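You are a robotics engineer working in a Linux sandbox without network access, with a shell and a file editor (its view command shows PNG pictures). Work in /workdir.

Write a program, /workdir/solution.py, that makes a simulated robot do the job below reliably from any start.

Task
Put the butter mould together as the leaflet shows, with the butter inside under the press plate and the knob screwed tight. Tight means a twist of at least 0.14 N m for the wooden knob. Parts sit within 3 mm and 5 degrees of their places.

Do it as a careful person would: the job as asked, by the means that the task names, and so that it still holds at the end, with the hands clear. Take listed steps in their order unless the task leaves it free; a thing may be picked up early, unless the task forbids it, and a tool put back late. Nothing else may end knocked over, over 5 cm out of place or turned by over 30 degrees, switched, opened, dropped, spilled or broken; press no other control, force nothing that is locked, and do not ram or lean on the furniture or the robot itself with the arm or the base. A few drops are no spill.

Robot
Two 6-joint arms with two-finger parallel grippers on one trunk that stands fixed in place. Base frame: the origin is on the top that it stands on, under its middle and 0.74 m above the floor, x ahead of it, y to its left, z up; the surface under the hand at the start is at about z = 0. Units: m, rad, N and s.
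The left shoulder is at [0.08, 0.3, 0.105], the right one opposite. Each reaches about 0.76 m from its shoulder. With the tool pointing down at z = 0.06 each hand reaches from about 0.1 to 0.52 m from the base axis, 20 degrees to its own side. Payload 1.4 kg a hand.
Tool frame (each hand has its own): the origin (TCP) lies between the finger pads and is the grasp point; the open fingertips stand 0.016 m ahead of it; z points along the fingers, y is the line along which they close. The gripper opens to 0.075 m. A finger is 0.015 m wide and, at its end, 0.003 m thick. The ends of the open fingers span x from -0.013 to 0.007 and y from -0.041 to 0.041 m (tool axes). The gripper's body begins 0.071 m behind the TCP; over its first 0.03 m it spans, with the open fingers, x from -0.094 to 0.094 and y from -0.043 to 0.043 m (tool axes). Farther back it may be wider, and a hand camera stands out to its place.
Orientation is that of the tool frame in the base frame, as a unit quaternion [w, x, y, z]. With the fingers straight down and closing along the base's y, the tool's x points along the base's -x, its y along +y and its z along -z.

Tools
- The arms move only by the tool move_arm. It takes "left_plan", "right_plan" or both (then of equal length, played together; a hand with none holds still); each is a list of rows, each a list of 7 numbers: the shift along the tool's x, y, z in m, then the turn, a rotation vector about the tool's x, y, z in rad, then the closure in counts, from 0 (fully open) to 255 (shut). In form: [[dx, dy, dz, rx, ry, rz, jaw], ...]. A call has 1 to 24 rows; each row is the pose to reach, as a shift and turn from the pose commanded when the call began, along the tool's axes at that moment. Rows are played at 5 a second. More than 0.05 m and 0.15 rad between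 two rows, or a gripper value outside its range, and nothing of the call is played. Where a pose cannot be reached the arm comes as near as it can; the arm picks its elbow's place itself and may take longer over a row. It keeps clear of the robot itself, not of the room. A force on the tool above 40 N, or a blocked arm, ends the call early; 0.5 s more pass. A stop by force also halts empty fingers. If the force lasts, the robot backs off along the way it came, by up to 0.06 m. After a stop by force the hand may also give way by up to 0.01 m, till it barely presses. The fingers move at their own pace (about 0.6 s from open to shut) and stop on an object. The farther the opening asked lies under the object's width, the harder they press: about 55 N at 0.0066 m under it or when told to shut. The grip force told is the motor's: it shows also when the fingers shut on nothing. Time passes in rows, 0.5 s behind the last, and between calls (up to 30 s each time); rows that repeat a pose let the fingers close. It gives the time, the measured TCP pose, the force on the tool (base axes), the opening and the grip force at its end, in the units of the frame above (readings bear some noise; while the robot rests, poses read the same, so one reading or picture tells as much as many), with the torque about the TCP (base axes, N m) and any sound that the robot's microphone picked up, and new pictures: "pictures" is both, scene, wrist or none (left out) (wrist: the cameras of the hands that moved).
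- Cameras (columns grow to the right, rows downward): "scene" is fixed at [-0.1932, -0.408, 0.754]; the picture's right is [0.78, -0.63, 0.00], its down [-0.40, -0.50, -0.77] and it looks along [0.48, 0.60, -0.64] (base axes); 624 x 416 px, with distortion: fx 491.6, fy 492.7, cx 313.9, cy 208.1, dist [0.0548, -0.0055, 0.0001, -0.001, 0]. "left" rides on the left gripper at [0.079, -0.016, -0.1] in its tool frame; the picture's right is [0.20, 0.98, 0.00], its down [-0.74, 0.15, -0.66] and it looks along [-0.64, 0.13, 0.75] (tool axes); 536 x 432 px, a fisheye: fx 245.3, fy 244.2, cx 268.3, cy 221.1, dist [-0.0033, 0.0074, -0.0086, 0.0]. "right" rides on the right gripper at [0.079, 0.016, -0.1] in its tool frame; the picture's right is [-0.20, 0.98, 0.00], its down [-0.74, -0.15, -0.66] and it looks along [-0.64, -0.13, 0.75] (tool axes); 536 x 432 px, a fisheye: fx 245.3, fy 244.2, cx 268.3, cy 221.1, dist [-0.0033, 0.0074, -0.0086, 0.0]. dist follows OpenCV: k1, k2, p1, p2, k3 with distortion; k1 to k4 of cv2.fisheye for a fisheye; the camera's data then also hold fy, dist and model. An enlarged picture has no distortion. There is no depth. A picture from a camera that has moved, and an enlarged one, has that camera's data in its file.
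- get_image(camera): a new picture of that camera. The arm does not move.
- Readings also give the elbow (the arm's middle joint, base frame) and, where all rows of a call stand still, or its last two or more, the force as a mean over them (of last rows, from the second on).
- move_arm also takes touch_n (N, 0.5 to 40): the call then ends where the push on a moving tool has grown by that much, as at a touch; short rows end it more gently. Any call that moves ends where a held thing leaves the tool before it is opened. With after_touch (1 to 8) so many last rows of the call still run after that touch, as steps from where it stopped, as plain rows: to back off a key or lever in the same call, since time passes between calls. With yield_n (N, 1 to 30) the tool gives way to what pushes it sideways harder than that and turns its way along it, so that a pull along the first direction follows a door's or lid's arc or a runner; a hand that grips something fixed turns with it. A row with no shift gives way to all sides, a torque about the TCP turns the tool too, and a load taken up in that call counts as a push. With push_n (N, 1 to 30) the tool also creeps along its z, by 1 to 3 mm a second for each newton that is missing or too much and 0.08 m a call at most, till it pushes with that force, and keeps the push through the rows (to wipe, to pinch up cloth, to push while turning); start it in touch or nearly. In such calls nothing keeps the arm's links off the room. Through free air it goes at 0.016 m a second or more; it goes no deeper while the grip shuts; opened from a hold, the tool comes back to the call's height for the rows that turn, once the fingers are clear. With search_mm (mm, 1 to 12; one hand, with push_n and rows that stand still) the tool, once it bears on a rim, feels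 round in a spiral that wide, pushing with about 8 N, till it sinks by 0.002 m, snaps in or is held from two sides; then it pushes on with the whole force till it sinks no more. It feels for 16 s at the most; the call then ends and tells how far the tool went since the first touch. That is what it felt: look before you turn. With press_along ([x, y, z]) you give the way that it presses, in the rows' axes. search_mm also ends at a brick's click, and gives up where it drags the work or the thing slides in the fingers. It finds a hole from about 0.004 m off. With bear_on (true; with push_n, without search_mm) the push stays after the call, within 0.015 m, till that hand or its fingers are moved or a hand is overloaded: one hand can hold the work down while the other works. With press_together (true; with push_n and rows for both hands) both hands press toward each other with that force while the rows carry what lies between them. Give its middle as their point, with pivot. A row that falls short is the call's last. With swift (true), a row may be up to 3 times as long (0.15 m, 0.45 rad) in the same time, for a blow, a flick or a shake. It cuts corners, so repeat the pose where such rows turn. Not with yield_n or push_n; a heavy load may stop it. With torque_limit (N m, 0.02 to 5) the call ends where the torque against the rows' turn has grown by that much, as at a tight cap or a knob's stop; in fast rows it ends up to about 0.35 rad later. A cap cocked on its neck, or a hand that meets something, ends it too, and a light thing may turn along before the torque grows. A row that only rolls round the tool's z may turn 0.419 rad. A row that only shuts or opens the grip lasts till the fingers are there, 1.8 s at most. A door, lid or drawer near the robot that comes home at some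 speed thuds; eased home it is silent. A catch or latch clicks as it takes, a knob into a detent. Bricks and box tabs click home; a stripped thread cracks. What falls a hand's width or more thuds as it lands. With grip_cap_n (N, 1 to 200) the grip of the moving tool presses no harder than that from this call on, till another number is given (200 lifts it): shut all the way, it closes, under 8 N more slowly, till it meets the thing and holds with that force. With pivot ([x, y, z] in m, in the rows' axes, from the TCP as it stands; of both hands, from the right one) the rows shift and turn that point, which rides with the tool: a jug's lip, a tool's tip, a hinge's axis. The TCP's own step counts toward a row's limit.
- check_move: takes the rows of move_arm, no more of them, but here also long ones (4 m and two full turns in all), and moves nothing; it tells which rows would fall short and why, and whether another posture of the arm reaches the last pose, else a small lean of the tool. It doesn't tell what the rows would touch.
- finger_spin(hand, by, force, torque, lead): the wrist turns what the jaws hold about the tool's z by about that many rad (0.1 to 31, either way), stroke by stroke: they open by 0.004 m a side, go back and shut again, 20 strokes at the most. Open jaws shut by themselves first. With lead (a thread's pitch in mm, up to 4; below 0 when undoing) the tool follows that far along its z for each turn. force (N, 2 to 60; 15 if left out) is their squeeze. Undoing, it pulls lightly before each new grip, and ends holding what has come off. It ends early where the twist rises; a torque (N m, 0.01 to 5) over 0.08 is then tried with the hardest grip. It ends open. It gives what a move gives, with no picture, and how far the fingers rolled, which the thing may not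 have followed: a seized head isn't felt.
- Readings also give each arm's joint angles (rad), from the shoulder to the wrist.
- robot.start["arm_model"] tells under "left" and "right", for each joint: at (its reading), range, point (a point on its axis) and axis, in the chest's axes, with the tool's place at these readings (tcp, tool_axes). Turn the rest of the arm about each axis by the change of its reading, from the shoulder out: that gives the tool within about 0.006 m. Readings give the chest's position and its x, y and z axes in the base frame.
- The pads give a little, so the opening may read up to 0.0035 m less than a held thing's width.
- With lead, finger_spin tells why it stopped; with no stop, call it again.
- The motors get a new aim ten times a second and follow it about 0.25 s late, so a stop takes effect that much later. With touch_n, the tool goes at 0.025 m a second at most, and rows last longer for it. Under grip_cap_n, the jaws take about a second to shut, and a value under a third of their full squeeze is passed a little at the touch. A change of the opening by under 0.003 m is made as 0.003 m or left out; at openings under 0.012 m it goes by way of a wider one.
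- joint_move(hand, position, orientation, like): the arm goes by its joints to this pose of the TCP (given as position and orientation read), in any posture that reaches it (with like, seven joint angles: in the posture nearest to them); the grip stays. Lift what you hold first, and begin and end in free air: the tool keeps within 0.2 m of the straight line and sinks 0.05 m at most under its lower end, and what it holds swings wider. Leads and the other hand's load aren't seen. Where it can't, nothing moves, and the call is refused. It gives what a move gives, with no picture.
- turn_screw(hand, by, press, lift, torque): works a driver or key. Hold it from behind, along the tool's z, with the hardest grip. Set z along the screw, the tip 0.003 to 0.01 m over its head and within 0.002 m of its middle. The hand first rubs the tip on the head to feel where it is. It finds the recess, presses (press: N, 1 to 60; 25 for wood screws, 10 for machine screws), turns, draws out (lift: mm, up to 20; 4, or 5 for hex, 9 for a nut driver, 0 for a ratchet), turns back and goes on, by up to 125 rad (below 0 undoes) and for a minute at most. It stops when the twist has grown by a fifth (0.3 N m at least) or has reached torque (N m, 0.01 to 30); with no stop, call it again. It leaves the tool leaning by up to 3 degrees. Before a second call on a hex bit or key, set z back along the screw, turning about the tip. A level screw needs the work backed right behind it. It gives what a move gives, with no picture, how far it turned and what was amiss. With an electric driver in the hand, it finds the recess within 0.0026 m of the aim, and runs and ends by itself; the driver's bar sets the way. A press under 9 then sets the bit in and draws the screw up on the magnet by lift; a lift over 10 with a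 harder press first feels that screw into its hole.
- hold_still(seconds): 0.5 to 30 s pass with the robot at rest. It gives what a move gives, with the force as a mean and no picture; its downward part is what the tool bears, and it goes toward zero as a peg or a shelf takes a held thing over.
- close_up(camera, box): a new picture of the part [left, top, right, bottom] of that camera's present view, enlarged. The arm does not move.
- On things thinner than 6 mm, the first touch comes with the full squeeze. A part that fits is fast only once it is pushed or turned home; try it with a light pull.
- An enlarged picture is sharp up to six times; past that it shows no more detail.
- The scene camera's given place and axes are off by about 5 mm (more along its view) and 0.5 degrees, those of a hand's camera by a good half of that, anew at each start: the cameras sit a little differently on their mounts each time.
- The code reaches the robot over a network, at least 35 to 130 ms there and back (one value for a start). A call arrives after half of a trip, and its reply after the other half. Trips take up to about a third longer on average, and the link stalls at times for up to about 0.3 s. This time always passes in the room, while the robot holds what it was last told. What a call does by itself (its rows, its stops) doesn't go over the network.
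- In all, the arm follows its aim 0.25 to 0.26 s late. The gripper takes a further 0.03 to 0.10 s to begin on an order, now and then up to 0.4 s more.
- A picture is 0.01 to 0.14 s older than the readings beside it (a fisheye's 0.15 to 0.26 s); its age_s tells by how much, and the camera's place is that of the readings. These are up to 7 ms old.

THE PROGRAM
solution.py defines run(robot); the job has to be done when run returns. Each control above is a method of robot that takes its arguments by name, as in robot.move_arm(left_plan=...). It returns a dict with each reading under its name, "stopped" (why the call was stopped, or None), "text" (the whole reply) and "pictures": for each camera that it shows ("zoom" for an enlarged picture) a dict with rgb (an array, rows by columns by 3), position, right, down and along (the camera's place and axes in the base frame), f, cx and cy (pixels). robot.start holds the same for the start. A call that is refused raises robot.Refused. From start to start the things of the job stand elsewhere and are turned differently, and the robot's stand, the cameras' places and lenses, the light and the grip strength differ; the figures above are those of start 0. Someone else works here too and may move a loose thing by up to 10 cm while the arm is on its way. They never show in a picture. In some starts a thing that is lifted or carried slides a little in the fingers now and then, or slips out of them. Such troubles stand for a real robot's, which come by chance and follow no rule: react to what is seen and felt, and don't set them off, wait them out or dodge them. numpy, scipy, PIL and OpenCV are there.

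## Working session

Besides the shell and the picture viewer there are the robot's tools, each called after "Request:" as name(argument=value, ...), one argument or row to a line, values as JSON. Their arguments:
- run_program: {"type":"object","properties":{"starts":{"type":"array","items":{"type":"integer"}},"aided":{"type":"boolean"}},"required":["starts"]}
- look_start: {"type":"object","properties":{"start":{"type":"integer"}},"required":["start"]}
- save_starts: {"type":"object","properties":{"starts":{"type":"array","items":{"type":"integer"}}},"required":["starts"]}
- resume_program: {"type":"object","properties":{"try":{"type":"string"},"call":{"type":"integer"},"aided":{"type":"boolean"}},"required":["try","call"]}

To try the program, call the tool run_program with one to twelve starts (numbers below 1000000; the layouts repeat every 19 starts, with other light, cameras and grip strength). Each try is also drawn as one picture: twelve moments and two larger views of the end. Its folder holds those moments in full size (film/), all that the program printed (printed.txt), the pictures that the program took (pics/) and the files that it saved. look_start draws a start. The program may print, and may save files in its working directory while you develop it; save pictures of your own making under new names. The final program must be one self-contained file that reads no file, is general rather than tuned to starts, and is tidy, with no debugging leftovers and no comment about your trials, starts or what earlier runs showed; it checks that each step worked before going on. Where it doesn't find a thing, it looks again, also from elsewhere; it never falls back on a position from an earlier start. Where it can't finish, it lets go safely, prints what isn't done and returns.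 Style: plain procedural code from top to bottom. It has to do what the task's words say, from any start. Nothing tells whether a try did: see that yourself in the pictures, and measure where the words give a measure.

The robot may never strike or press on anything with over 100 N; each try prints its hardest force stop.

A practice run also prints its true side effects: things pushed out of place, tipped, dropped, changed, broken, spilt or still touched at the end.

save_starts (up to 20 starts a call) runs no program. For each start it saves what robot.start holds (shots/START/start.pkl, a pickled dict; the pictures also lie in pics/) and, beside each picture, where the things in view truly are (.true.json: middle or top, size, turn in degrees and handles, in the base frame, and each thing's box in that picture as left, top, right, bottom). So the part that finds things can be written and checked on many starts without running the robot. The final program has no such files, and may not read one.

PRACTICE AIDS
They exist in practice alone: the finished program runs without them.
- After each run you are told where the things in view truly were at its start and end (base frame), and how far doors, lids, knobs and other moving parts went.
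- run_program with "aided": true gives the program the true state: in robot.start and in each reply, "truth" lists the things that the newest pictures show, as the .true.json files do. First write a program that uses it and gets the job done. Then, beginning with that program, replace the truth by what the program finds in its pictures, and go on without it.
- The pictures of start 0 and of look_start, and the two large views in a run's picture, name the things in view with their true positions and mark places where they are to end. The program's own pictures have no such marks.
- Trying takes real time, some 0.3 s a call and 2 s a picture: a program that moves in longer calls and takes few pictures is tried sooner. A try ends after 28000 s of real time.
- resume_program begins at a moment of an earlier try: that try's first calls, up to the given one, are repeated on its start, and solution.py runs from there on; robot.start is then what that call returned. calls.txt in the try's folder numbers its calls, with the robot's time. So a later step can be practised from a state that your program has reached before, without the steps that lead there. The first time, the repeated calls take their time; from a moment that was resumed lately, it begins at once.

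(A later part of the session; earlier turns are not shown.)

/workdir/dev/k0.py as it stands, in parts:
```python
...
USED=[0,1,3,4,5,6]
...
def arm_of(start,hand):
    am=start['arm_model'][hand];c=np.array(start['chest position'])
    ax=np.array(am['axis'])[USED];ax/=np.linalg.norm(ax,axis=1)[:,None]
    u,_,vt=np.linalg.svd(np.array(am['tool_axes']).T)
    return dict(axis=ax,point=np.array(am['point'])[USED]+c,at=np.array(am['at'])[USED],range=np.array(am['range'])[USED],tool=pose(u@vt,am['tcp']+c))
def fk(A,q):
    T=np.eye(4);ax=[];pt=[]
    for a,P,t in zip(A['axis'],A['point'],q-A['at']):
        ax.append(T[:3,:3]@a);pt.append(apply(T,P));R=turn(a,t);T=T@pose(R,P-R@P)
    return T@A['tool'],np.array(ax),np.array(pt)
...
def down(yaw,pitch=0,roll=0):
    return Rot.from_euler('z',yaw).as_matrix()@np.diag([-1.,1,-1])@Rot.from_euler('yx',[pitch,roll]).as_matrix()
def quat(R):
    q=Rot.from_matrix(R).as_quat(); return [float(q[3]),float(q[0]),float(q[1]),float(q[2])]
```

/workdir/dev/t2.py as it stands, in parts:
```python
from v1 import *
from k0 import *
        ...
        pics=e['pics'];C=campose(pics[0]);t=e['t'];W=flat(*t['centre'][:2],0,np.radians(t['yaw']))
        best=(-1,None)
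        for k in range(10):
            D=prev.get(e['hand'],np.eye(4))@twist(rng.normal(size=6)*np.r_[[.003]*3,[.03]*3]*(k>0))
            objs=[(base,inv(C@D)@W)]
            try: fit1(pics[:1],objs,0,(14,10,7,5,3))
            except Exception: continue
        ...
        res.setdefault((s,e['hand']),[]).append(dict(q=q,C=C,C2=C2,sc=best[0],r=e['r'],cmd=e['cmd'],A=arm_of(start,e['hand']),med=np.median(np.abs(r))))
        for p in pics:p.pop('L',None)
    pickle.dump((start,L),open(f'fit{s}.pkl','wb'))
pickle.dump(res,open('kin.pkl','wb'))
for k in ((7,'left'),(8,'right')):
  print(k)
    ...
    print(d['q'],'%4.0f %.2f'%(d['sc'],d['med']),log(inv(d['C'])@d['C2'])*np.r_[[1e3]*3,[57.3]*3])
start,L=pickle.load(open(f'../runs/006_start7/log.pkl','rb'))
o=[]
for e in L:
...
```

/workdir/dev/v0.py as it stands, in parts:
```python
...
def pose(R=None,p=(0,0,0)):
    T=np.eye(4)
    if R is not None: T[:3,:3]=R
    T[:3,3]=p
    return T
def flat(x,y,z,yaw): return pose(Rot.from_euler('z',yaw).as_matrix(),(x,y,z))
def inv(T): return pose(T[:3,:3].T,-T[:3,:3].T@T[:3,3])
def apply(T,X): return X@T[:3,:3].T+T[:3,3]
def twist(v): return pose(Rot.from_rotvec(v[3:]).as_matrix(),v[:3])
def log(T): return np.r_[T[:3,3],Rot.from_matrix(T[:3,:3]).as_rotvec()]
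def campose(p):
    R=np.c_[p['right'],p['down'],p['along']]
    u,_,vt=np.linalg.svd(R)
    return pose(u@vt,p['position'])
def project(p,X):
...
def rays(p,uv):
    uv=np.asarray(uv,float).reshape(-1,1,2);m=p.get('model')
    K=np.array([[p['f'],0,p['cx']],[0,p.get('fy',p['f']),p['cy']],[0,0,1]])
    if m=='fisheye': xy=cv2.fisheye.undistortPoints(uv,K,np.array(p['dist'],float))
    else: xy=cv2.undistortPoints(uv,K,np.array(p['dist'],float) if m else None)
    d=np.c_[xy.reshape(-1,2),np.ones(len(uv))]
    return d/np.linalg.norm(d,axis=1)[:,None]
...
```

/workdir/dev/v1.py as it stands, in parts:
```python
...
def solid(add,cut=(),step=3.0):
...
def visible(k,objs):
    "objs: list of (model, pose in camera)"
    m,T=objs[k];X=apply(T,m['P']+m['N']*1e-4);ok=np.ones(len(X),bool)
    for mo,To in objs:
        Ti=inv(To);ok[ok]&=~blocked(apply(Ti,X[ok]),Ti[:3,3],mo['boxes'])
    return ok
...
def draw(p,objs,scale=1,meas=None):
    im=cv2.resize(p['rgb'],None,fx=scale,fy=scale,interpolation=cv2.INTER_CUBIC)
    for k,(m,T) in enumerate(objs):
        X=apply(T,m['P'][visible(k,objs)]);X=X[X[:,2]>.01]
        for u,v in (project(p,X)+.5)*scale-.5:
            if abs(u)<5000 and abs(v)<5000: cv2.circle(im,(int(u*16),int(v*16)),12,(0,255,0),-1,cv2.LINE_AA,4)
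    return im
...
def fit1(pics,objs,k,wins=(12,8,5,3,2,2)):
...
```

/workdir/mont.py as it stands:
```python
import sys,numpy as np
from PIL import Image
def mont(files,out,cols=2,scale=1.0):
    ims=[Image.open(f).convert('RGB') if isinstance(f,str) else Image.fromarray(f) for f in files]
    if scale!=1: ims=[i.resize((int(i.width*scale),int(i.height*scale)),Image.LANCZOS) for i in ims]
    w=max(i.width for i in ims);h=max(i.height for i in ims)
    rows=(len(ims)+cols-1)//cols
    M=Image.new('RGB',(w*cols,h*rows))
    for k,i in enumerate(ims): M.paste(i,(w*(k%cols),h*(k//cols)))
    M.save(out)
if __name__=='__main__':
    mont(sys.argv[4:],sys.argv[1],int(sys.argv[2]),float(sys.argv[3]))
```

```bash
cd /workdir/dev; cat > v2.py <<'E'
from v1 import *
CL={'table':([-.1,0,0],[.4,.03,.04]),'wood':([0,.11,.2],[.5,.06,.07]),'clamp':([-.6,.17,.02],[.4,.08,.06]),'knob':([-.5,.8,0],[.5,.25,.15]),
 'butter':([.4,-.08,.45],[.35,.06,.18]),'holder':([-.5,-.38,-.33],[.4,.09,.09]),'white':([.5,-.14,-.15],[.35,.05,.07]),'dark':([-1,-.18,-.22],[.5,.06,.08])}
def feats(p):
    L=np.log(cv2.GaussianBlur(p['rgb'].astype(np.float32),(0,0),.8)+4)
    return np.dstack([L.mean(2),L[...,0]-L[...,1],L[...,1]-L[...,2]])
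def tablecol(p,C):
    F=feats(p)
    X=np.stack(np.meshgrid(np.arange(.08,.56,.01),np.arange(-.4,.65,.01),[0]),-1).reshape(-1,3)
    Xc=apply(inv(C),X);Xc=Xc[Xc[:,2]>.02];uv=project(p,Xc).round().astype(int);h,w=F.shape[:2]
    uv=uv[(uv>=0).all(1)&(uv<[w,h]).all(1)]
    f=F[uv[:,1],uv[:,0]];f=f[(f[:,1]>.04)&(f[:,0]>3.3)]
    H,ea,eb=np.histogram2d(f[:,1],f[:,2],[np.arange(0,.6,.01)]*2);i,j=np.unravel_index(cv2.GaussianBlur(H,(0,0),2).argmax(),H.shape)
    return np.median(f[(np.abs(f[:,1:]-[ea[i]+.005,eb[j]+.005])<.04).all(1)],0)
def classes(p,ref):
    F=feats(p)-ref.astype(np.float32);P={}
    for k,(m,s) in CL.items():
        z=(F-np.float32(m))/np.float32(s);P[k]=(1+(z*z).sum(2)/8)**-5.5/np.float32(np.prod(s))
    t=sum(P.values())+1e-3
    p['P']={k:v/t for k,v in P.items()}
def outline(p,m,T,ok,win,cls):
    eye=inv(T)[:3,3];v=eye-m['P'];s=v*m['N'];sil=(s.max(1)>0)&(s.min(1)<0)
    ok=ok&sil
    idx=np.nonzero(ok)[0];X=apply(T,m['P'][idx]);e=m['E'][idx]@T[:3,:3].T
    uv=project(p,X);t=project(p,X+1e-4*e)-uv;ln=np.linalg.norm(t,axis=1);t/=ln[:,None]+1e-12
    h,w=p['rgb'].shape[:2]
    keep=(X[:,2]>.01)&(uv[:,0]>4)&(uv[:,0]<w-5)&(uv[:,1]>4)&(uv[:,1]<h-5)
    idx,uv,t,e,X=idx[keep],uv[keep],t[keep],e[keep],X[keep]
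    if not len(idx): return None
    n=np.c_[-t[:,1],t[:,0]];n*=np.sign(((project(p,X+1e-4*m['N'][idx]@T[:3,:3].T)-uv)*n).sum(1))[:,None]
    o=np.arange(-win-4,win+4.01);q=(uv[:,None]+o[None,:,None]*n[:,None]).astype(np.float32)
    a=cv2.remap(p['P'][cls],q[...,0],q[...,1],cv2.INTER_LINEAR,borderMode=cv2.BORDER_REPLICATE)
    b=cv2.remap(p['P']['dark'],q[...,0],q[...,1],cv2.INTER_LINEAR,borderMode=cv2.BORDER_CONSTANT,borderValue=1)
    k=np.float32([[1,1,1,1,0,0,0,0,0]])/4
    g=cv2.filter2D(a,-1,k)-cv2.filter2D(a+b,-1,k[:,::-1].copy());g=g[:,4:-4];o=o[4:-4]
    j=(g*np.exp(-.5*(o/win)**2)).argmax(1);b=g[np.arange(len(j)),j];good=b>.4
    d=rays(p,uv+o[j][:,None]*n);mm=np.cross(d,e);mm/=np.linalg.norm(mm,axis=1)[:,None]
    return dict(idx=idx[good],m=mm[good],w=b[good]*p['f'],n=len(idx))
def fit0(p,objs,k,cls,wins=(30,22,15,10,7,5,4),prior=(1e3,1e2)):
    for win in wins:
        m,T=objs[k];x=outline(p,m,T,visible(k,objs),win,cls)
        if x is None or len(x['idx'])<8: return
        idx,mm,w=x['idx'],x['m'],x['w']
        for it in range(4):
            X=apply(T,m['P'][idx]);D=np.linalg.norm(X,axis=1);r=(mm*X).sum(1)/D*w
            mo=mm@T[:3,:3];J=np.c_[mo,np.cross(m['P'][idx],mo)]*(w/D)[:,None]
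            W=1/(1+(r/(win*.3))**2)
            T=T@twist(-np.linalg.solve(J.T@(J*W[:,None])+np.diag([1e5]*3+[3e3]*3)*win/5,J.T@(W*r)))
        objs[k]=(m,T)
E
python3 - <<'E'
s=open('t2.py').read()
s=s.replace('from v1 import','from v2 import').replace("        best=(-1,None)\n        for k in range(10):","        best=(-1,None);classes(pics[0],tablecol(start['pictures'][e['hand']],campose(start['pictures'][e['hand']])))\n        for k in range(4):")
s=s.replace("try: fit1(pics[:1],objs,0,(14,10,7,5,3))","try: fit0(pics[0],objs,0,'wood');fit1(pics[:1],objs,0,(4,3,2))").replace('prev.get(e[\'hand\'],np.eye(4))@','').replace("p.pop('L',None)","p.pop('L',None);p.pop('P',None)")
s=s[:s.index("start,L=pickle.load(open(f'../runs/006_start7/log.pkl','rb'))\no=[]")].replace("((7,'left'),(8,'right'))","((8,'right'),)")
open('t2.py','w').write(s)
E
time python3 t2.py
cat > t4.py <<'E'
from k0 import *
from scipy.optimize import least_squares
np.set_printoptions(suppress=True,linewidth=170,precision=2)
res=pickle.load(open('kin.pkl','rb'))
def rd(r,h):
    q=r[h+'_orientation'];return pose(Rot.from_quat(q[1:]+q[:1]).as_matrix(),r[h+'_position'])
def grav(A,q):
    T,ax,pt=fk(A,q)
    com=[(pt[1]+pt[2])/2,(pt[2]+pt[3])/2,(pt[3]+pt[4])/2,pt[5],apply(T,np.array([.01,0,-.08]))];m=[1.4,1.0,.45,.4,.7]
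    return np.array([sum(np.cross(c-pt[j],[0,0,-9.81*mm])@ax[j] for c,mm in list(zip(com,m))[max(j-1,0):]) for j in range(6)])
for key,D in res.items():
    h=key[1];A=D[0]['A'];D=[d for d in D if d['sc']>200]
    for d in D: d['g']=grav(A,d['q']);d['F']=fk(A,d['q'])[0]
    def resid(x,use):
        out=[]
        for d in D:
            dq=x[:6]+use*x[15:21]*d['g']
            P=fk(A,d['q']+dq)[0]@inv(d['F'])@d['C']@twist(x[6:12])
            B=pose(None,[.3,.1,0]);C2=B@flat(x[12],x[13],0,x[14])@inv(B)@d['C2']
            out.append(log(inv(P)@C2)*np.r_[[1e3]*3,[250]*3])
        return np.r_[np.ravel(out),x/np.r_[[.05]*6,[.003]*3,[.006]*3,.001,.001,.005,[.01]*6]]
    for use in (0,1):
        s=least_squares(resid,np.zeros(21),args=(use,),loss='soft_l1');r=s.fun[:-21].reshape(-1,6);x=s.x
        print(key,len(D),'dq deg',np.degrees(x[:6]),'cam',x[6:9]*1e3,np.degrees(x[9:12]),'comp',np.degrees(x[15:]),'med res mm',np.median(np.abs(r),0))
E
python3 t4.py
```

```text
(8, 'right')
[0.82 0.56 1.13 1.44 1.56 0.42]  265 0.11 [-81.46   2.38 261.93  11.72  69.94  20.11]
[0.8  0.39 1.4  1.35 1.43 0.87]  487 0.44 [ 2.43 -4.92 -0.67 -0.09  1.77  4.9 ]
[1.03 0.35 1.3  1.49 1.56 0.08]  459 0.60 [18.2   0.72  5.45 -1.63 -0.45  3.87]
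[1.06 0.34 1.4  1.35 1.83 2.01]  506 0.46 [-1.34  1.55 -5.6   2.83 -1.51  3.84]
[0.98 0.54 1.14 1.46 1.58 0.63]  482 0.44 [12.4  -4.67  0.48 -0.68  0.39  4.35]
[ 1.22  0.52  0.98  1.38  1.62 -0.06]  465 0.38 [15.45 -0.92  6.82 -2.73  0.12  4.1 ]
[0.61 0.62 1.02 1.48 1.58 1.15]  372 0.36 [ 1.55  2.55 -0.47  1.1   0.54  4.97]
[0.58 0.3  1.51 1.01 1.39 0.81]  329 0.36 [ 1.71  0.42 -2.51 -0.34  1.54  4.38]
[1.02 0.43 1.28 1.43 1.57 0.3 ]  442 0.53 [14.15 -4.62  3.63 -1.69  0.51  4.36]
[0.69 0.27 1.27 1.47 1.8  1.59]  317 0.31 [ 0.8   7.71 -2.66  3.52 -0.6   4.7 ]
[ 0.94  0.47  1.16  1.51  1.58 -0.47]  373 0.54 [  1.93 -14.63   3.38  -6.     0.89   4.28]
[0.9  0.48 1.18 1.19 1.62 0.03]  300 0.07 [-127.77  -94.52  189.44  -19.05   57.55   34.61]
[0.75 0.5  1.22 1.42 1.58 0.81]  436 0.51 [ 3.29 -1.74  1.61  0.1   1.41  5.33]
[ 1.    0.5   1.16  1.27  1.45 -1.2 ]  345 0.07 [ -23.04 -192.99   62.26  -61.05    0.33  -15.53]
(7, 'left') 22 dq deg [ 0.08 -0.93  1.09 -4.67  0.41  0.64] cam [ 2.65  2.17 -5.39] [0.3  0.14 0.03] comp [0. 0. 0. 0. 0. 0.] med res mm [0.78 0.92 0.79 1.45 0.89 0.73]
(7, 'left') 22 dq deg [ 0.01 -1.79  2.   -4.68  0.41  0.55] cam [ 2.37  2.2  -5.38] [0.29 0.15 0.04] comp [-0.    0.09 -0.12  0.39  0.16 -0.09] med res mm [0.74 1.26 0.73 1.46 0.7  0.91]
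(8, 'left') 22 dq deg [-0.79  0.61  0.37 -0.17 -1.13  2.82] cam [-0.03  2.24 -4.13] [-0.08  0.01 -0.03] comp [0. 0. 0. 0. 0. 0.] med res mm [0.73 1.02 0.68 0.97 1.15 0.61]
(8, 'left') 22 dq deg [-0.79 -0.36  0.52 -0.25 -1.13  2.87] cam [-0.28  2.24 -4.09] [-0.04  0.05  0.01] comp [-0.    0.09  0.03  0.17  0.19  0.01] med res mm [0.68 1.07 0.71 1.04 1.23 0.68]
(8, 'right') 22 dq deg [-0.46  0.65 -1.14 -2.43 -2.37  1.94] cam [-5.62 -1.29  2.74] [-0.44  0.23  0.6 ] comp [0. 0. 0. 0. 0. 0.] med res mm [6.97 2.27 1.94 0.97 2.85 1.27]
(8, 'right') 22 dq deg [-0.39  0.39 -1.29 -2.56 -2.46  2.04] cam [-5.85 -0.9   2.71] [-0.46  0.2   0.54] comp [-0.    0.02  0.06 -0.45  0.29 -0.08] med res mm [7.04 2.22 2.29 1.28 2.97 1.53]
(17, 'left') 22 dq deg [-0.32  0.15  0.72  0.23 -0.2   0.64] cam [-3.72  1.96  2.31] [0.23 0.09 0.16] comp [0. 0. 0. 0. 0. 0.] med res mm [0.64 0.63 0.61 0.35 0.72 0.64]
(17, 'left') 22 dq deg [-0.27 -0.19 -0.13  0.37 -0.18  0.68] cam [-3.74  1.45  2.8 ] [0.3  0.1  0.17] comp [0.   0.04 0.14 0.26 0.16 0.21] med res mm [0.54 0.52 0.53 0.33 0.61 0.44]
(17, 'right') 21 dq deg [ 1.94 -0.25  0.84 -2.91  4.5   2.92] cam [ 1.28  1.68 -1.33] [-0.1   0.12  0.1 ] comp [0. 0. 0. 0. 0. 0.] med res mm [0.39 1.05 0.54 0.65 0.42 0.63]
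(17, 'right') 21 dq deg [ 2.   -0.82  1.66 -2.85  4.5   2.91] cam [ 1.3   1.43 -1.02] [-0.11  0.12  0.1 ] comp [ 0.    0.06 -0.16  0.33 -0.03  0.27] med res mm [0.5  0.93 0.62 0.67 0.56 0.63]
real	0m42.823s
user	0m40.491s
sys	0m2.200s
```

```bash
cd /workdir/dev; python3 - <<'E'
import pickle,sys,numpy as np
sys.path.append('..')
from mont import mont
start,L=pickle.load(open(f'fit7.pkl','rb'))
for i,e in enumerate(L[22:],22): print(i,e['hand'],e['t']['name'],[round(p['f']) for p in e['pics']],end='; ')
g=lambda n:[e for e in L if e['t']['name']==n]
ims=[g('side holder')[1]['pics'][k]['rgb'] for k in (1,2,3,4)]+[g('press plate')[1]['pics'][k]['rgb'] for k in(1,2,3,4)]
mont(ims,'../pics/a.png',4,.6)
E
```

```text
22 left mould clamp [245, 884, 1253, 876, 1248]; 23 left mould clamp [245, 1477, 1552, 1499, 1572]; 24 left mould clamp [245, 1295, 1331, 1344, 1377]; 25 left mould clamp [245, 1000, 1236, 984, 1222]; 26 left mould clamp [245, 1597, 1579, 1620, 1602]; 27 left butter block [245, 692, 895, 593, 809]; 28 left butter block [245, 1110, 1240, 1061, 1200]; 29 left butter block [245, 1020, 1227, 1116, 1304]; 30 left butter block [245, 590, 978, 526, 914]; 31 left butter block [245, 1292, 1261, 1353, 1324]; 32 left wooden knob [245, 1664, 2000, 1628, 2000]; 33 left wooden knob [245, 2000, 2000, 2000, 2000]; 34 left wooden knob [245, 2000, 2000, 2000, 2000]; 35 left wooden knob [245, 1626, 2000, 1574, 2000]; 36 left wooden knob [245, 2000, 2000, 2000, 2000]; 37 left side holder [245, 252, 641, 432, 661]; 38 left side holder [245, 598, 901, 570, 878]; 39 left side holder [245, 597, 763, 615, 777]; 40 left side holder [245, 511, 639, 485, 618]; 41 left side holder [245, 722, 911, 825, 995]; 42 left end holder [245, 774, 1044, 623, 912]; 43 left end holder [245, 1328, 1594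, 1199, 1477]; 44 left end holder [245, 971, 1212, 1167, 1412]; 45 left end holder [245, 597, 850, 702, 940]; 46 left end holder [245, 1270, 1346, 1346, 1412]; 47 right mould clamp [245, 849, 1248, 891, 1275]; 48 right mould clamp [245, 1497, 1570, 1420, 1499]; 49 right mould clamp [245, 1344, 1375, 1298, 1333]; 50 right mould clamp [245, 962, 1152, 1060, 1234]; 51 right mould clamp [245, 1623, 1602, 1582, 1560]; 52 right press plate [245, 737, 1041, 746, 1042]; 53 right press plate [245, 1173, 1248, 1139, 1218]; 54 right press plate [245, 1185, 1362, 1176, 1355]; 55 right press plate [245, 631, 1084, 645, 1095]; 56 right press plate [245, 1402, 1392, 1326, 1312]; 
```

View /workdir/pics/a.png

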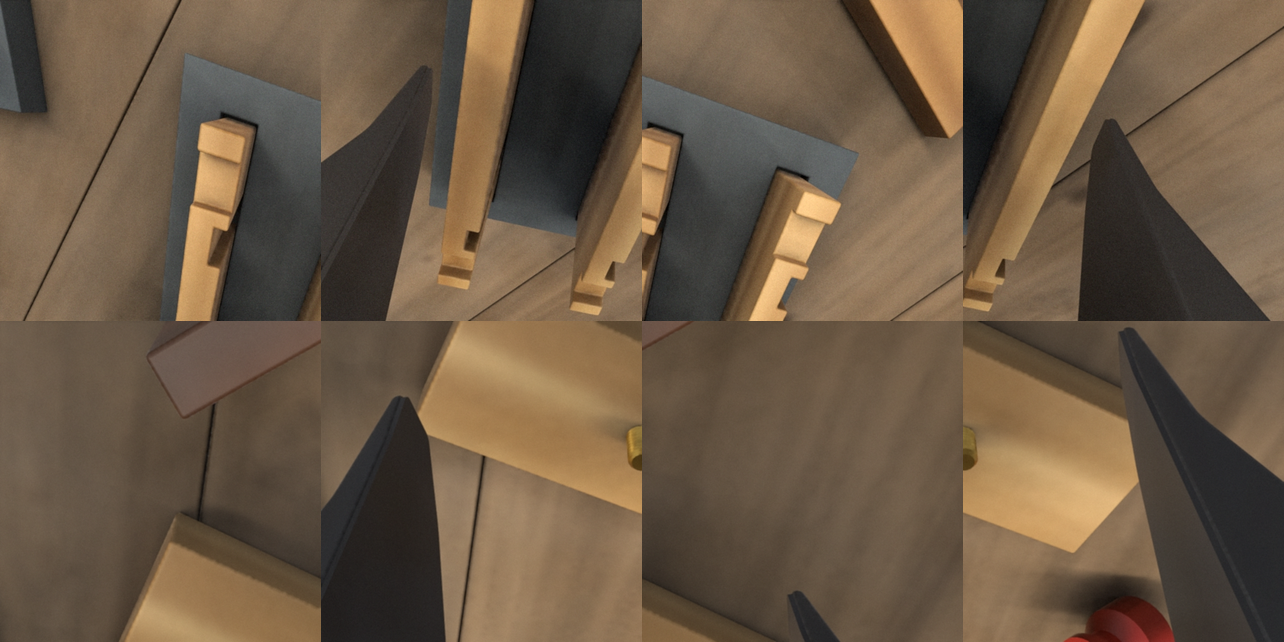

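```bash
cd /workdir/dev; cat > t5.py <<'E'
from v2 import *
from k0 import *
import sys; sys.path.append('..')
from mont import mont
np.set_printoptions(suppress=True,linewidth=170,precision=2)
start,L=pickle.load(open('fit7.pkl','rb'))
A=arm_of(start,'left');dq=np.radians([0.08,-0.93,1.09,-4.67,0.41,0.64]);cam=twist(np.r_[np.array([2.65,2.17,-5.39])/1e3,np.radians([.3,.14,.03])])
def side(g0=59.5,g1=72.5,gd=2,n0=77,n1=93,nz=64):
    return solid([(-100,100,-7,7,0,70)],[(g0,g1,gd,7,0,70),(-g1,-g0,gd,7,0,70)]+sym(n0,n1,-7,7,nz,70),2)
M={'mould base':solid([(-120,120,-62,62,0,22)],sym(-101,101,27,43,10,22),2),
'mould side':side(),'mould end':solid([(-6,6,-32.5,32.5,0,60)],(),2),
'mould clamp':solid([(-7,7,-55,55,0,40)],[(-7,7,-43,43,0,28)],2),
'press plate':solid([(-59,59,-27,27,0,16)],(),2),'butter block':solid([(-57,57,-25,25,0,50)],(),2),
'side holder':solid([(-115,115,-55,55,0,24)],sym(-101,101,22,38,10,24),2),'end holder':solid([(-55,55,-45,45,0,24)],sym(23,37,-33.5,33.5,10,24),2)}
CLS={'mould clamp':'clamp','butter block':'butter','side holder':'holder','end holder':'holder'}
T0=[t for t in start['truth'] if t['name'] in M]
def views(name):
    out=[]
    for e in L:
        if e['t']['name']!={'mould side':'side holder','mould end':'end holder'}.get(name,name):continue
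        h=e['hand'];C=campose(e['pics'][0]);q=np.array(e['r'][h+'_joint angles'])[USED]
        if h=='left': C=fk(A,q+dq)[0]@inv(fk(A,q)[0])@C@cam
        classes(e['pics'][0],tablecol(start['pictures'][h],campose(start['pictures'][h])))
        objs=[(M[t['name']],inv(C)@flat(*t['centre'][:2],t['foot_top_z'][0],np.radians(t['yaw']))) for t in T0]
        for k,t in enumerate(T0):
            if t['name']==name and np.linalg.norm(np.array(t['centre'])-e['t']['centre'])<.06:
                fit0(e['pics'][0],objs,k,CLS.get(name,'wood'),(8,6,4,4) if h=='left' else (30,22,15,10,7,5,4))
                out.append((e['pics'],objs,k))
    return out
def dims(name,show=0):
    V=views(name)[:12];m=M[name];g=[v/1e3 for v in m['g']];g0=[v.copy() for v in g];P0=m['P'].copy();B0=m['boxes'].copy();n=[len(v) for v in g];o=np.r_[0,np.cumsum(n)]
    for rnd,wins in enumerate([(4,3),(8,),(6,),(5,),(4,),(3,),(3,)]):
        H=np.zeros((o[3],o[3]));b=np.zeros(o[3])
        for pics,objs,k in V:
            idx,mm,w,r=fit1(pics[:1] if rnd==0 else pics[1:],objs,k,wins)
            T=objs[k][1];X=apply(T,m['P'][idx]);D=np.linalg.norm(X,axis=1);r=(mm*X).sum(1)/D*w;mo=mm@T[:3,:3]*(w/D)[:,None]
            J=np.c_[mo,np.cross(m['P'][idx],mo)];G=np.zeros((len(r),o[3]))
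            for a in range(3):
                for j in range(n[a]): G[:,o[a]+j]=mo[:,a]*(np.abs(P0[idx,a]-g0[a][j])<1e-7)
            W=1/(1+(r/(wins[-1]*.3))**2);S=np.linalg.solve(J.T@(J*W[:,None])+1e-3*np.eye(6),J.T@(G*W[:,None]));G=G-J@S
            H+=G.T@(G*W[:,None]);b+=G.T@(W*r)
        if rnd==0: continue
        pr=np.full(o[3],1e6)
        for a in range(3):pr[[o[a],o[a+1]-1]]=3e7
        pr[[o[np.argmax([v[-1]-v[0] for v in g])],o[np.argmax([v[-1]-v[0] for v in g])+1]-1]]=1e12
        d=-np.linalg.solve(H+np.diag(pr),b+pr*(np.concatenate(g)-np.concatenate(g0)))
        g=[g[a]+d[o[a]:o[a+1]] for a in range(3)]
        for a in range(3): m['P'][:,a]=np.interp(P0[:,a],g0[a],g[a]);m['boxes'][...,a]=np.interp(B0[...,a],g0[a],g[a])
    print(name,len(V),[v*1e3 for v in g])
    return [draw(p,[V[show][1][V[show][2]]]) for p in V[show][0][1:3]]
ims=[]
for nme,s in (('mould base',2),('mould side',2),('mould end',2),('mould clamp',1),('press plate',1),('butter block',1),('side holder',1),('end holder',1)): ims+=dims(nme,s)[-1:]
mont(ims,'../pics/a.png',4,.6)
E
time python3 t5.py
```

```text
mould base 12 [array([-120.  , -100.58,  100.06,  120.  ]), array([-61.92, -42.52, -27.57,  27.42,  42.16,  61.94]), array([ 0.05, 12.42, 21.86])]
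mould side 10 [array([-100.  ,  -93.38,  -78.11,  -72.75,  -59.31,   59.99,   72.96,   77.59,   93.21,  100.  ]), array([-6.88,  1.97,  6.89]), array([ 0.24, 64.14, 69.76])]
mould end 10 [array([-5.92,  5.91]), array([-32.5,  32.5]), array([ 0.02, 59.98])]
mould clamp 10 [array([-6.86,  6.86]), array([-55.  , -43.14,  43.27,  55.  ]), array([ 0.19, 25.21, 39.91])]
press plate 5 [array([-59.,  59.]), array([-26.85,  26.85]), array([-0.91, 16.91])]
butter block 5 [array([-57.,  57.]), array([-24.89,  24.89]), array([-0.07, 50.07])]
side holder 5 [array([-115.  , -100.97,  101.04,  115.  ]), array([-54.94, -38.38, -22.54,  22.2 ,  37.87,  54.97]), array([ 0.02, 10.33, 23.97])]
end holder 5 [array([-55.  , -37.66, -22.4 ,  22.75,  37.5 ,  55.  ]), array([-45.04, -33.64,  33.76,  45.04]), array([ 0.09, 10.  , 23.91])]
real	0m23.086s
user	0m18.073s
sys	0m5.212s
```

View /workdir/pics/a.png

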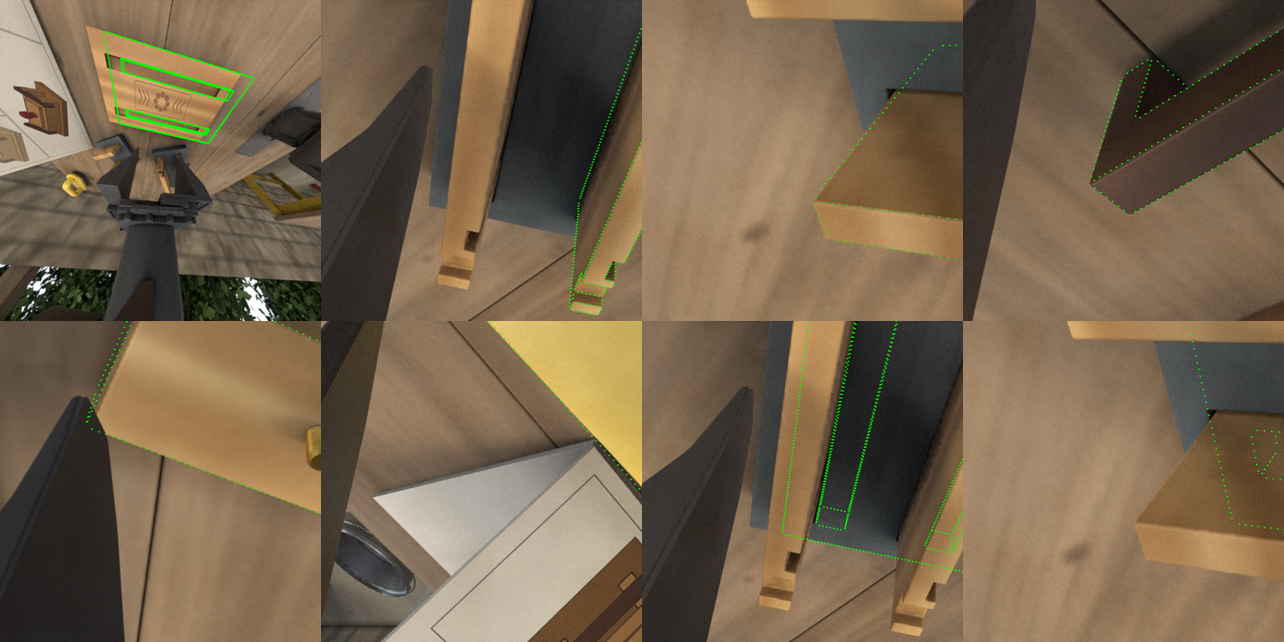

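```bash
cd /workdir
cat > solution.py <<'E'
import sys; sys.path.insert(0,'/workdir/dev')
from k0 import *
def run(robot):
    T=robot.start['truth'];LOG=[]
    def zoom(cam,pic,X,half):
        u,v=project(pic,apply(inv(campose(pic)),np.array(X)))
        return robot.close_up(camera=cam,box=[int(max(u-half,0)),int(max(v-half,0)),int(u+half),int(v+half)])['pictures']['zoom']
    sc=robot.start['pictures']['scene']
    for t in T:
        if t['name'] in('wooden knob','press plate'): LOG.append((t['name'],t,zoom('scene',sc,t['centre'],22)))
    for hand,y in(('left',.2),('right',-.3)):
        robot.joint_move(hand=hand,position=[.3,y,.15],orientation=quat(down(0)))
        for jaw in (0,80,160,255,0):
            r=robot.move_arm(**{hand+'_plan':[[0]*6+[jaw]]*5},pictures='wrist')
            z=robot.close_up(camera=hand,box=[150,150,400,330])['pictures']['zoom']
            LOG.append(('jaw',hand,jaw,r,z));print(jaw,r[hand+'_width'],r[hand+'_finger_force'])
        for yaw in (0,-.8,.8,1.6):
            robot.joint_move(hand=hand,position=[.3,y,.15],orientation=quat(down(yaw)))
            r=robot.move_arm(**{hand+'_plan':[[0]*7]})
            if hand=='left':LOG.append(('hand',r,zoom('scene',sc,[.3,y,.22],75)))
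    k=[t for t in T if t['name']=='wooden knob'][0];c=np.array(k['centre'])
    for t in T:
      if t['name'] in('wooden knob','press plate'):
        c=np.array(t['centre']);d=c[:2]-[.06,-.3];az=np.arctan2(d[1],d[0])
        for yaw in (az+1.2,az-1.2):
          try:
            robot.joint_move(hand='right',position=list(c-np.array([np.cos(yaw),np.sin(yaw),0])*.13+[0,0,.085]),orientation=quat(down(yaw,-.3)))
            r=robot.move_arm(right_plan=[[0]*7]*2,pictures='wrist')
            LOG.append(('near',t,r,zoom('right',r['pictures']['right'],c,45)))
          except robot.Refused as e: print(e)
    pickle.dump((robot.start,LOG),open('log.pkl','wb'))
E
```

```text
(no output)
```

Request:
run_program(
  starts=[5],
  aided=true,
)

```text
start 5: the program ran to its end; ended at 46 s after 54 calls; force stops 0; side effects: none; picture: runs/008_start5/film.png
truly, at the start (base frame, m): mould base middle [0.277, 0.307, 0.011], turned -157.0 degrees; mould side middle [0.193, 0.583, 0.045], turned 116.0 degrees; mould end middle [0.402, 0.558, 0.04], turned -55.0 degrees; mould clamp middle [0.164, 0.116, 0.02], turned 78.0 degrees; mould side middle [0.247, 0.609, 0.045], turned 116.0 degrees; mould end middle [0.436, 0.509, 0.04], turned -55.0 degrees; mould clamp middle [0.315, 0.109, 0.02], turned 128.0 degrees; butter block middle [0.45, 0.036, 0.029], turned -91.0 degrees; press plate middle [0.139, -0.089, 0.016], turned 15.0 degrees; wooden knob middle [0.324, -0.098, 0.019], turned 43.0 degrees; leaflet middle [0.639, 0.325, 0.133], turned -93.0 degrees; end holder middle [0.419, 0.534, 0.012], turned -55.0 degrees; butter dish middle [0.45, 0.036, 0.005], turned -91.0 degrees; side holder middle [0.22, 0.596, 0.012], turned -64.0 degrees
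truly, at the end (base frame, m): mould base middle [0.277, 0.307, 0.011], turned -157.0 degrees; mould side middle [0.193, 0.583, 0.045], turned 116.0 degrees; mould end middle [0.402, 0.558, 0.04], turned -55.0 degrees; mould clamp middle [0.164, 0.116, 0.02], turned 78.0 degrees; mould side middle [0.247, 0.609, 0.045], turned 116.0 degrees; mould end middle [0.436, 0.509, 0.04], turned -55.0 degrees; mould clamp middle [0.315, 0.109, 0.02], turned 128.0 degrees; butter block middle [0.45, 0.036, 0.029], turned -91.0 degrees; press plate middle [0.139, -0.089, 0.016], turned 15.0 degrees; wooden knob middle [0.324, -0.098, 0.019], turned 43.0 degrees; butter dish middle [0.45, 0.036, 0.005], turned -91.0 degrees; leaflet middle [0.639, 0.325, 0.133], turned -93.0 degrees; end holder middle [0.419, 0.534, 0.012], turned -55.0 degrees; side holder middle [0.22, 0.596, 0.012], turned -64.0 degrees
0 0.0751 0.1
80 0.0509 0.0
160 0.0281 0.1
255 0.0 45.6
0 0.0751 0.1
0 0.0751 0.2
80 0.0509 0.1
160 0.0281 0.1
255 0.0 45.4
0 0.0751 0.1
it found no way there; nothing moved
```

```bash
cd /workdir/dev; python3 - <<'E'
import pickle,sys,glob,numpy as np
sys.path.append('..')
from mont import mont
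start,L=pickle.load(open(sorted(glob.glob('../runs/*_start5/log.pkl'))[-1],'rb'))
ims=[e[-1]['rgb'] for e in L if e[0]!='jaw']
print([e[0] for e in L if e[0]!='jaw'])
mont(ims,'../pics/a.png',3,.7)
E
```

```text
['press plate', 'wooden knob', 'hand', 'hand', 'hand', 'hand', 'near', 'near', 'near']
```

View /workdir/pics/a.png

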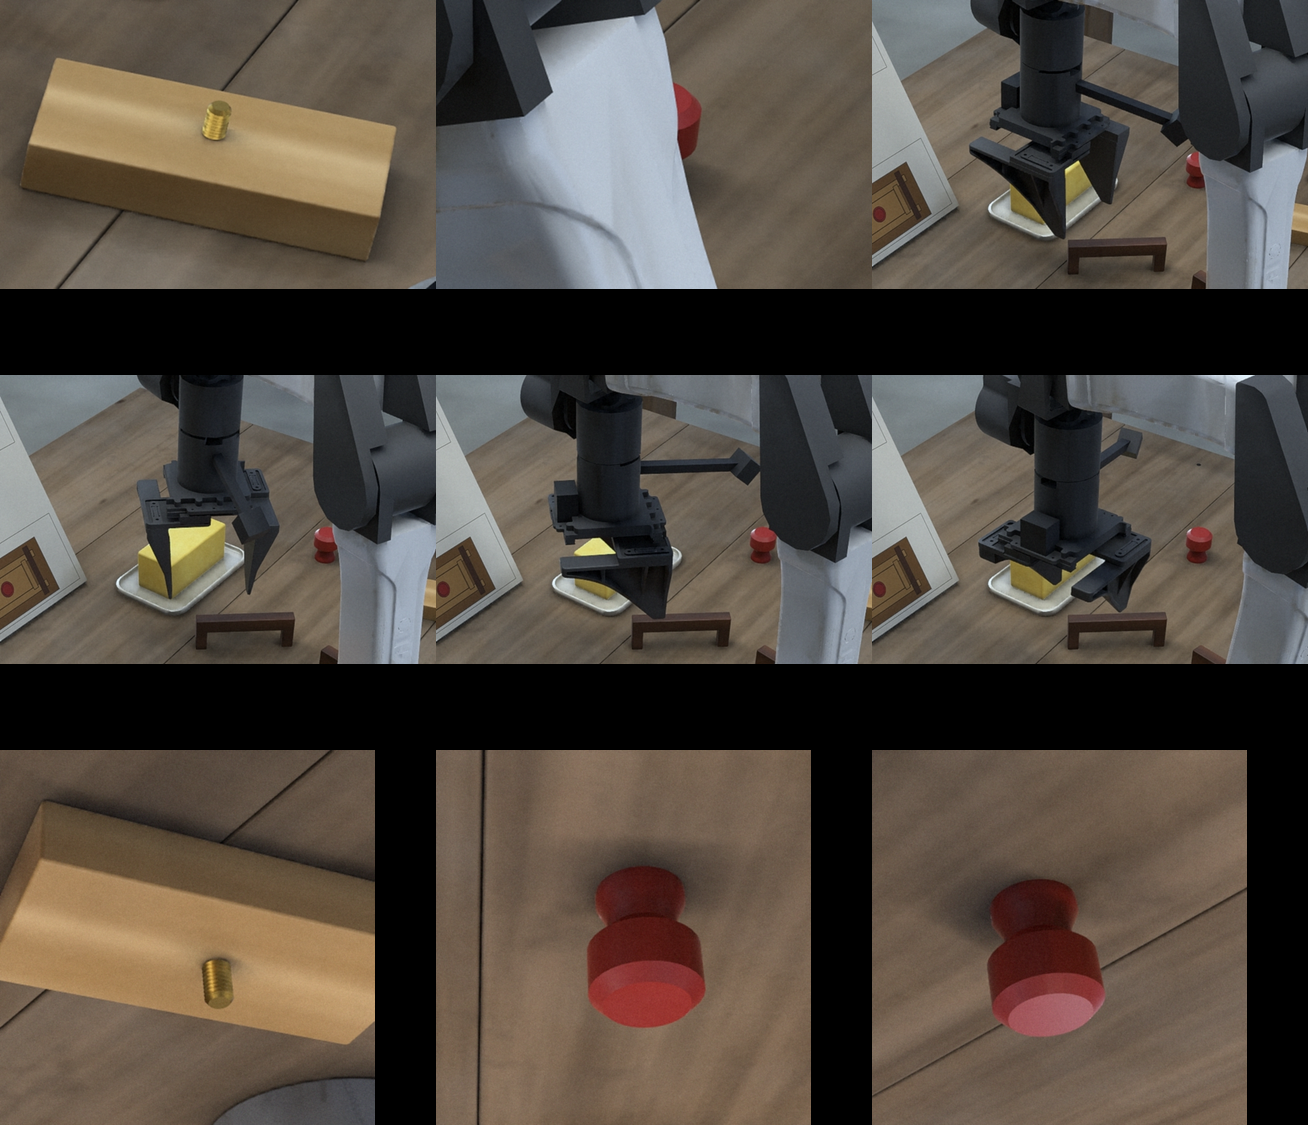

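```bash
cd /workdir/dev; cat > t6.py <<'E'
from v2 import *
import sys,glob; sys.path.append('..')
from mont import mont
start,L=pickle.load(open(sorted(glob.glob('../runs/*_start5/log.pkl'))[-1],'rb'))
# mean / max finger images over all starts
ims=[]
for h in('left','right'):
    A=np.array([pickle.load(open(f'../shots/{i}/start.pkl','rb'))['pictures'][h]['rgb'] for i in range(38)])
    ims.append(np.clip(np.median(A,0)*1.6,0,255).astype(np.uint8))
J=[e for e in L if e[0]=='jaw']
for e in (J[0],J[2],J[3],J[8]):
    im=(255*(e[3]['pictures'][e[1]]['rgb']/255)**.6).astype(np.uint8);ims.append(im)
out=[]
for im in ims:
    im=cv2.resize(im[140:400,90:450],None,fx=1.75,fy=1.75,interpolation=cv2.INTER_CUBIC)
    for u in range(100,450,50): cv2.line(im,(int((u-89.5)*1.75),0),(int((u-89.5)*1.75),8),(0,255,0));cv2.putText(im,str(u),(int((u-90)*1.75),20),0,.4,(0,255,0))
    for v in range(150,400,50): cv2.line(im,(0,int((v-139.5)*1.75)),(8,int((v-139.5)*1.75)),(0,255,0));cv2.putText(im,str(v),(10,int((v-140)*1.75)),0,.4,(0,255,0))
    out.append(im)
mont(out,'../pics/a.png',2)
E
python3 t6.py
```

```text
(no output)
```

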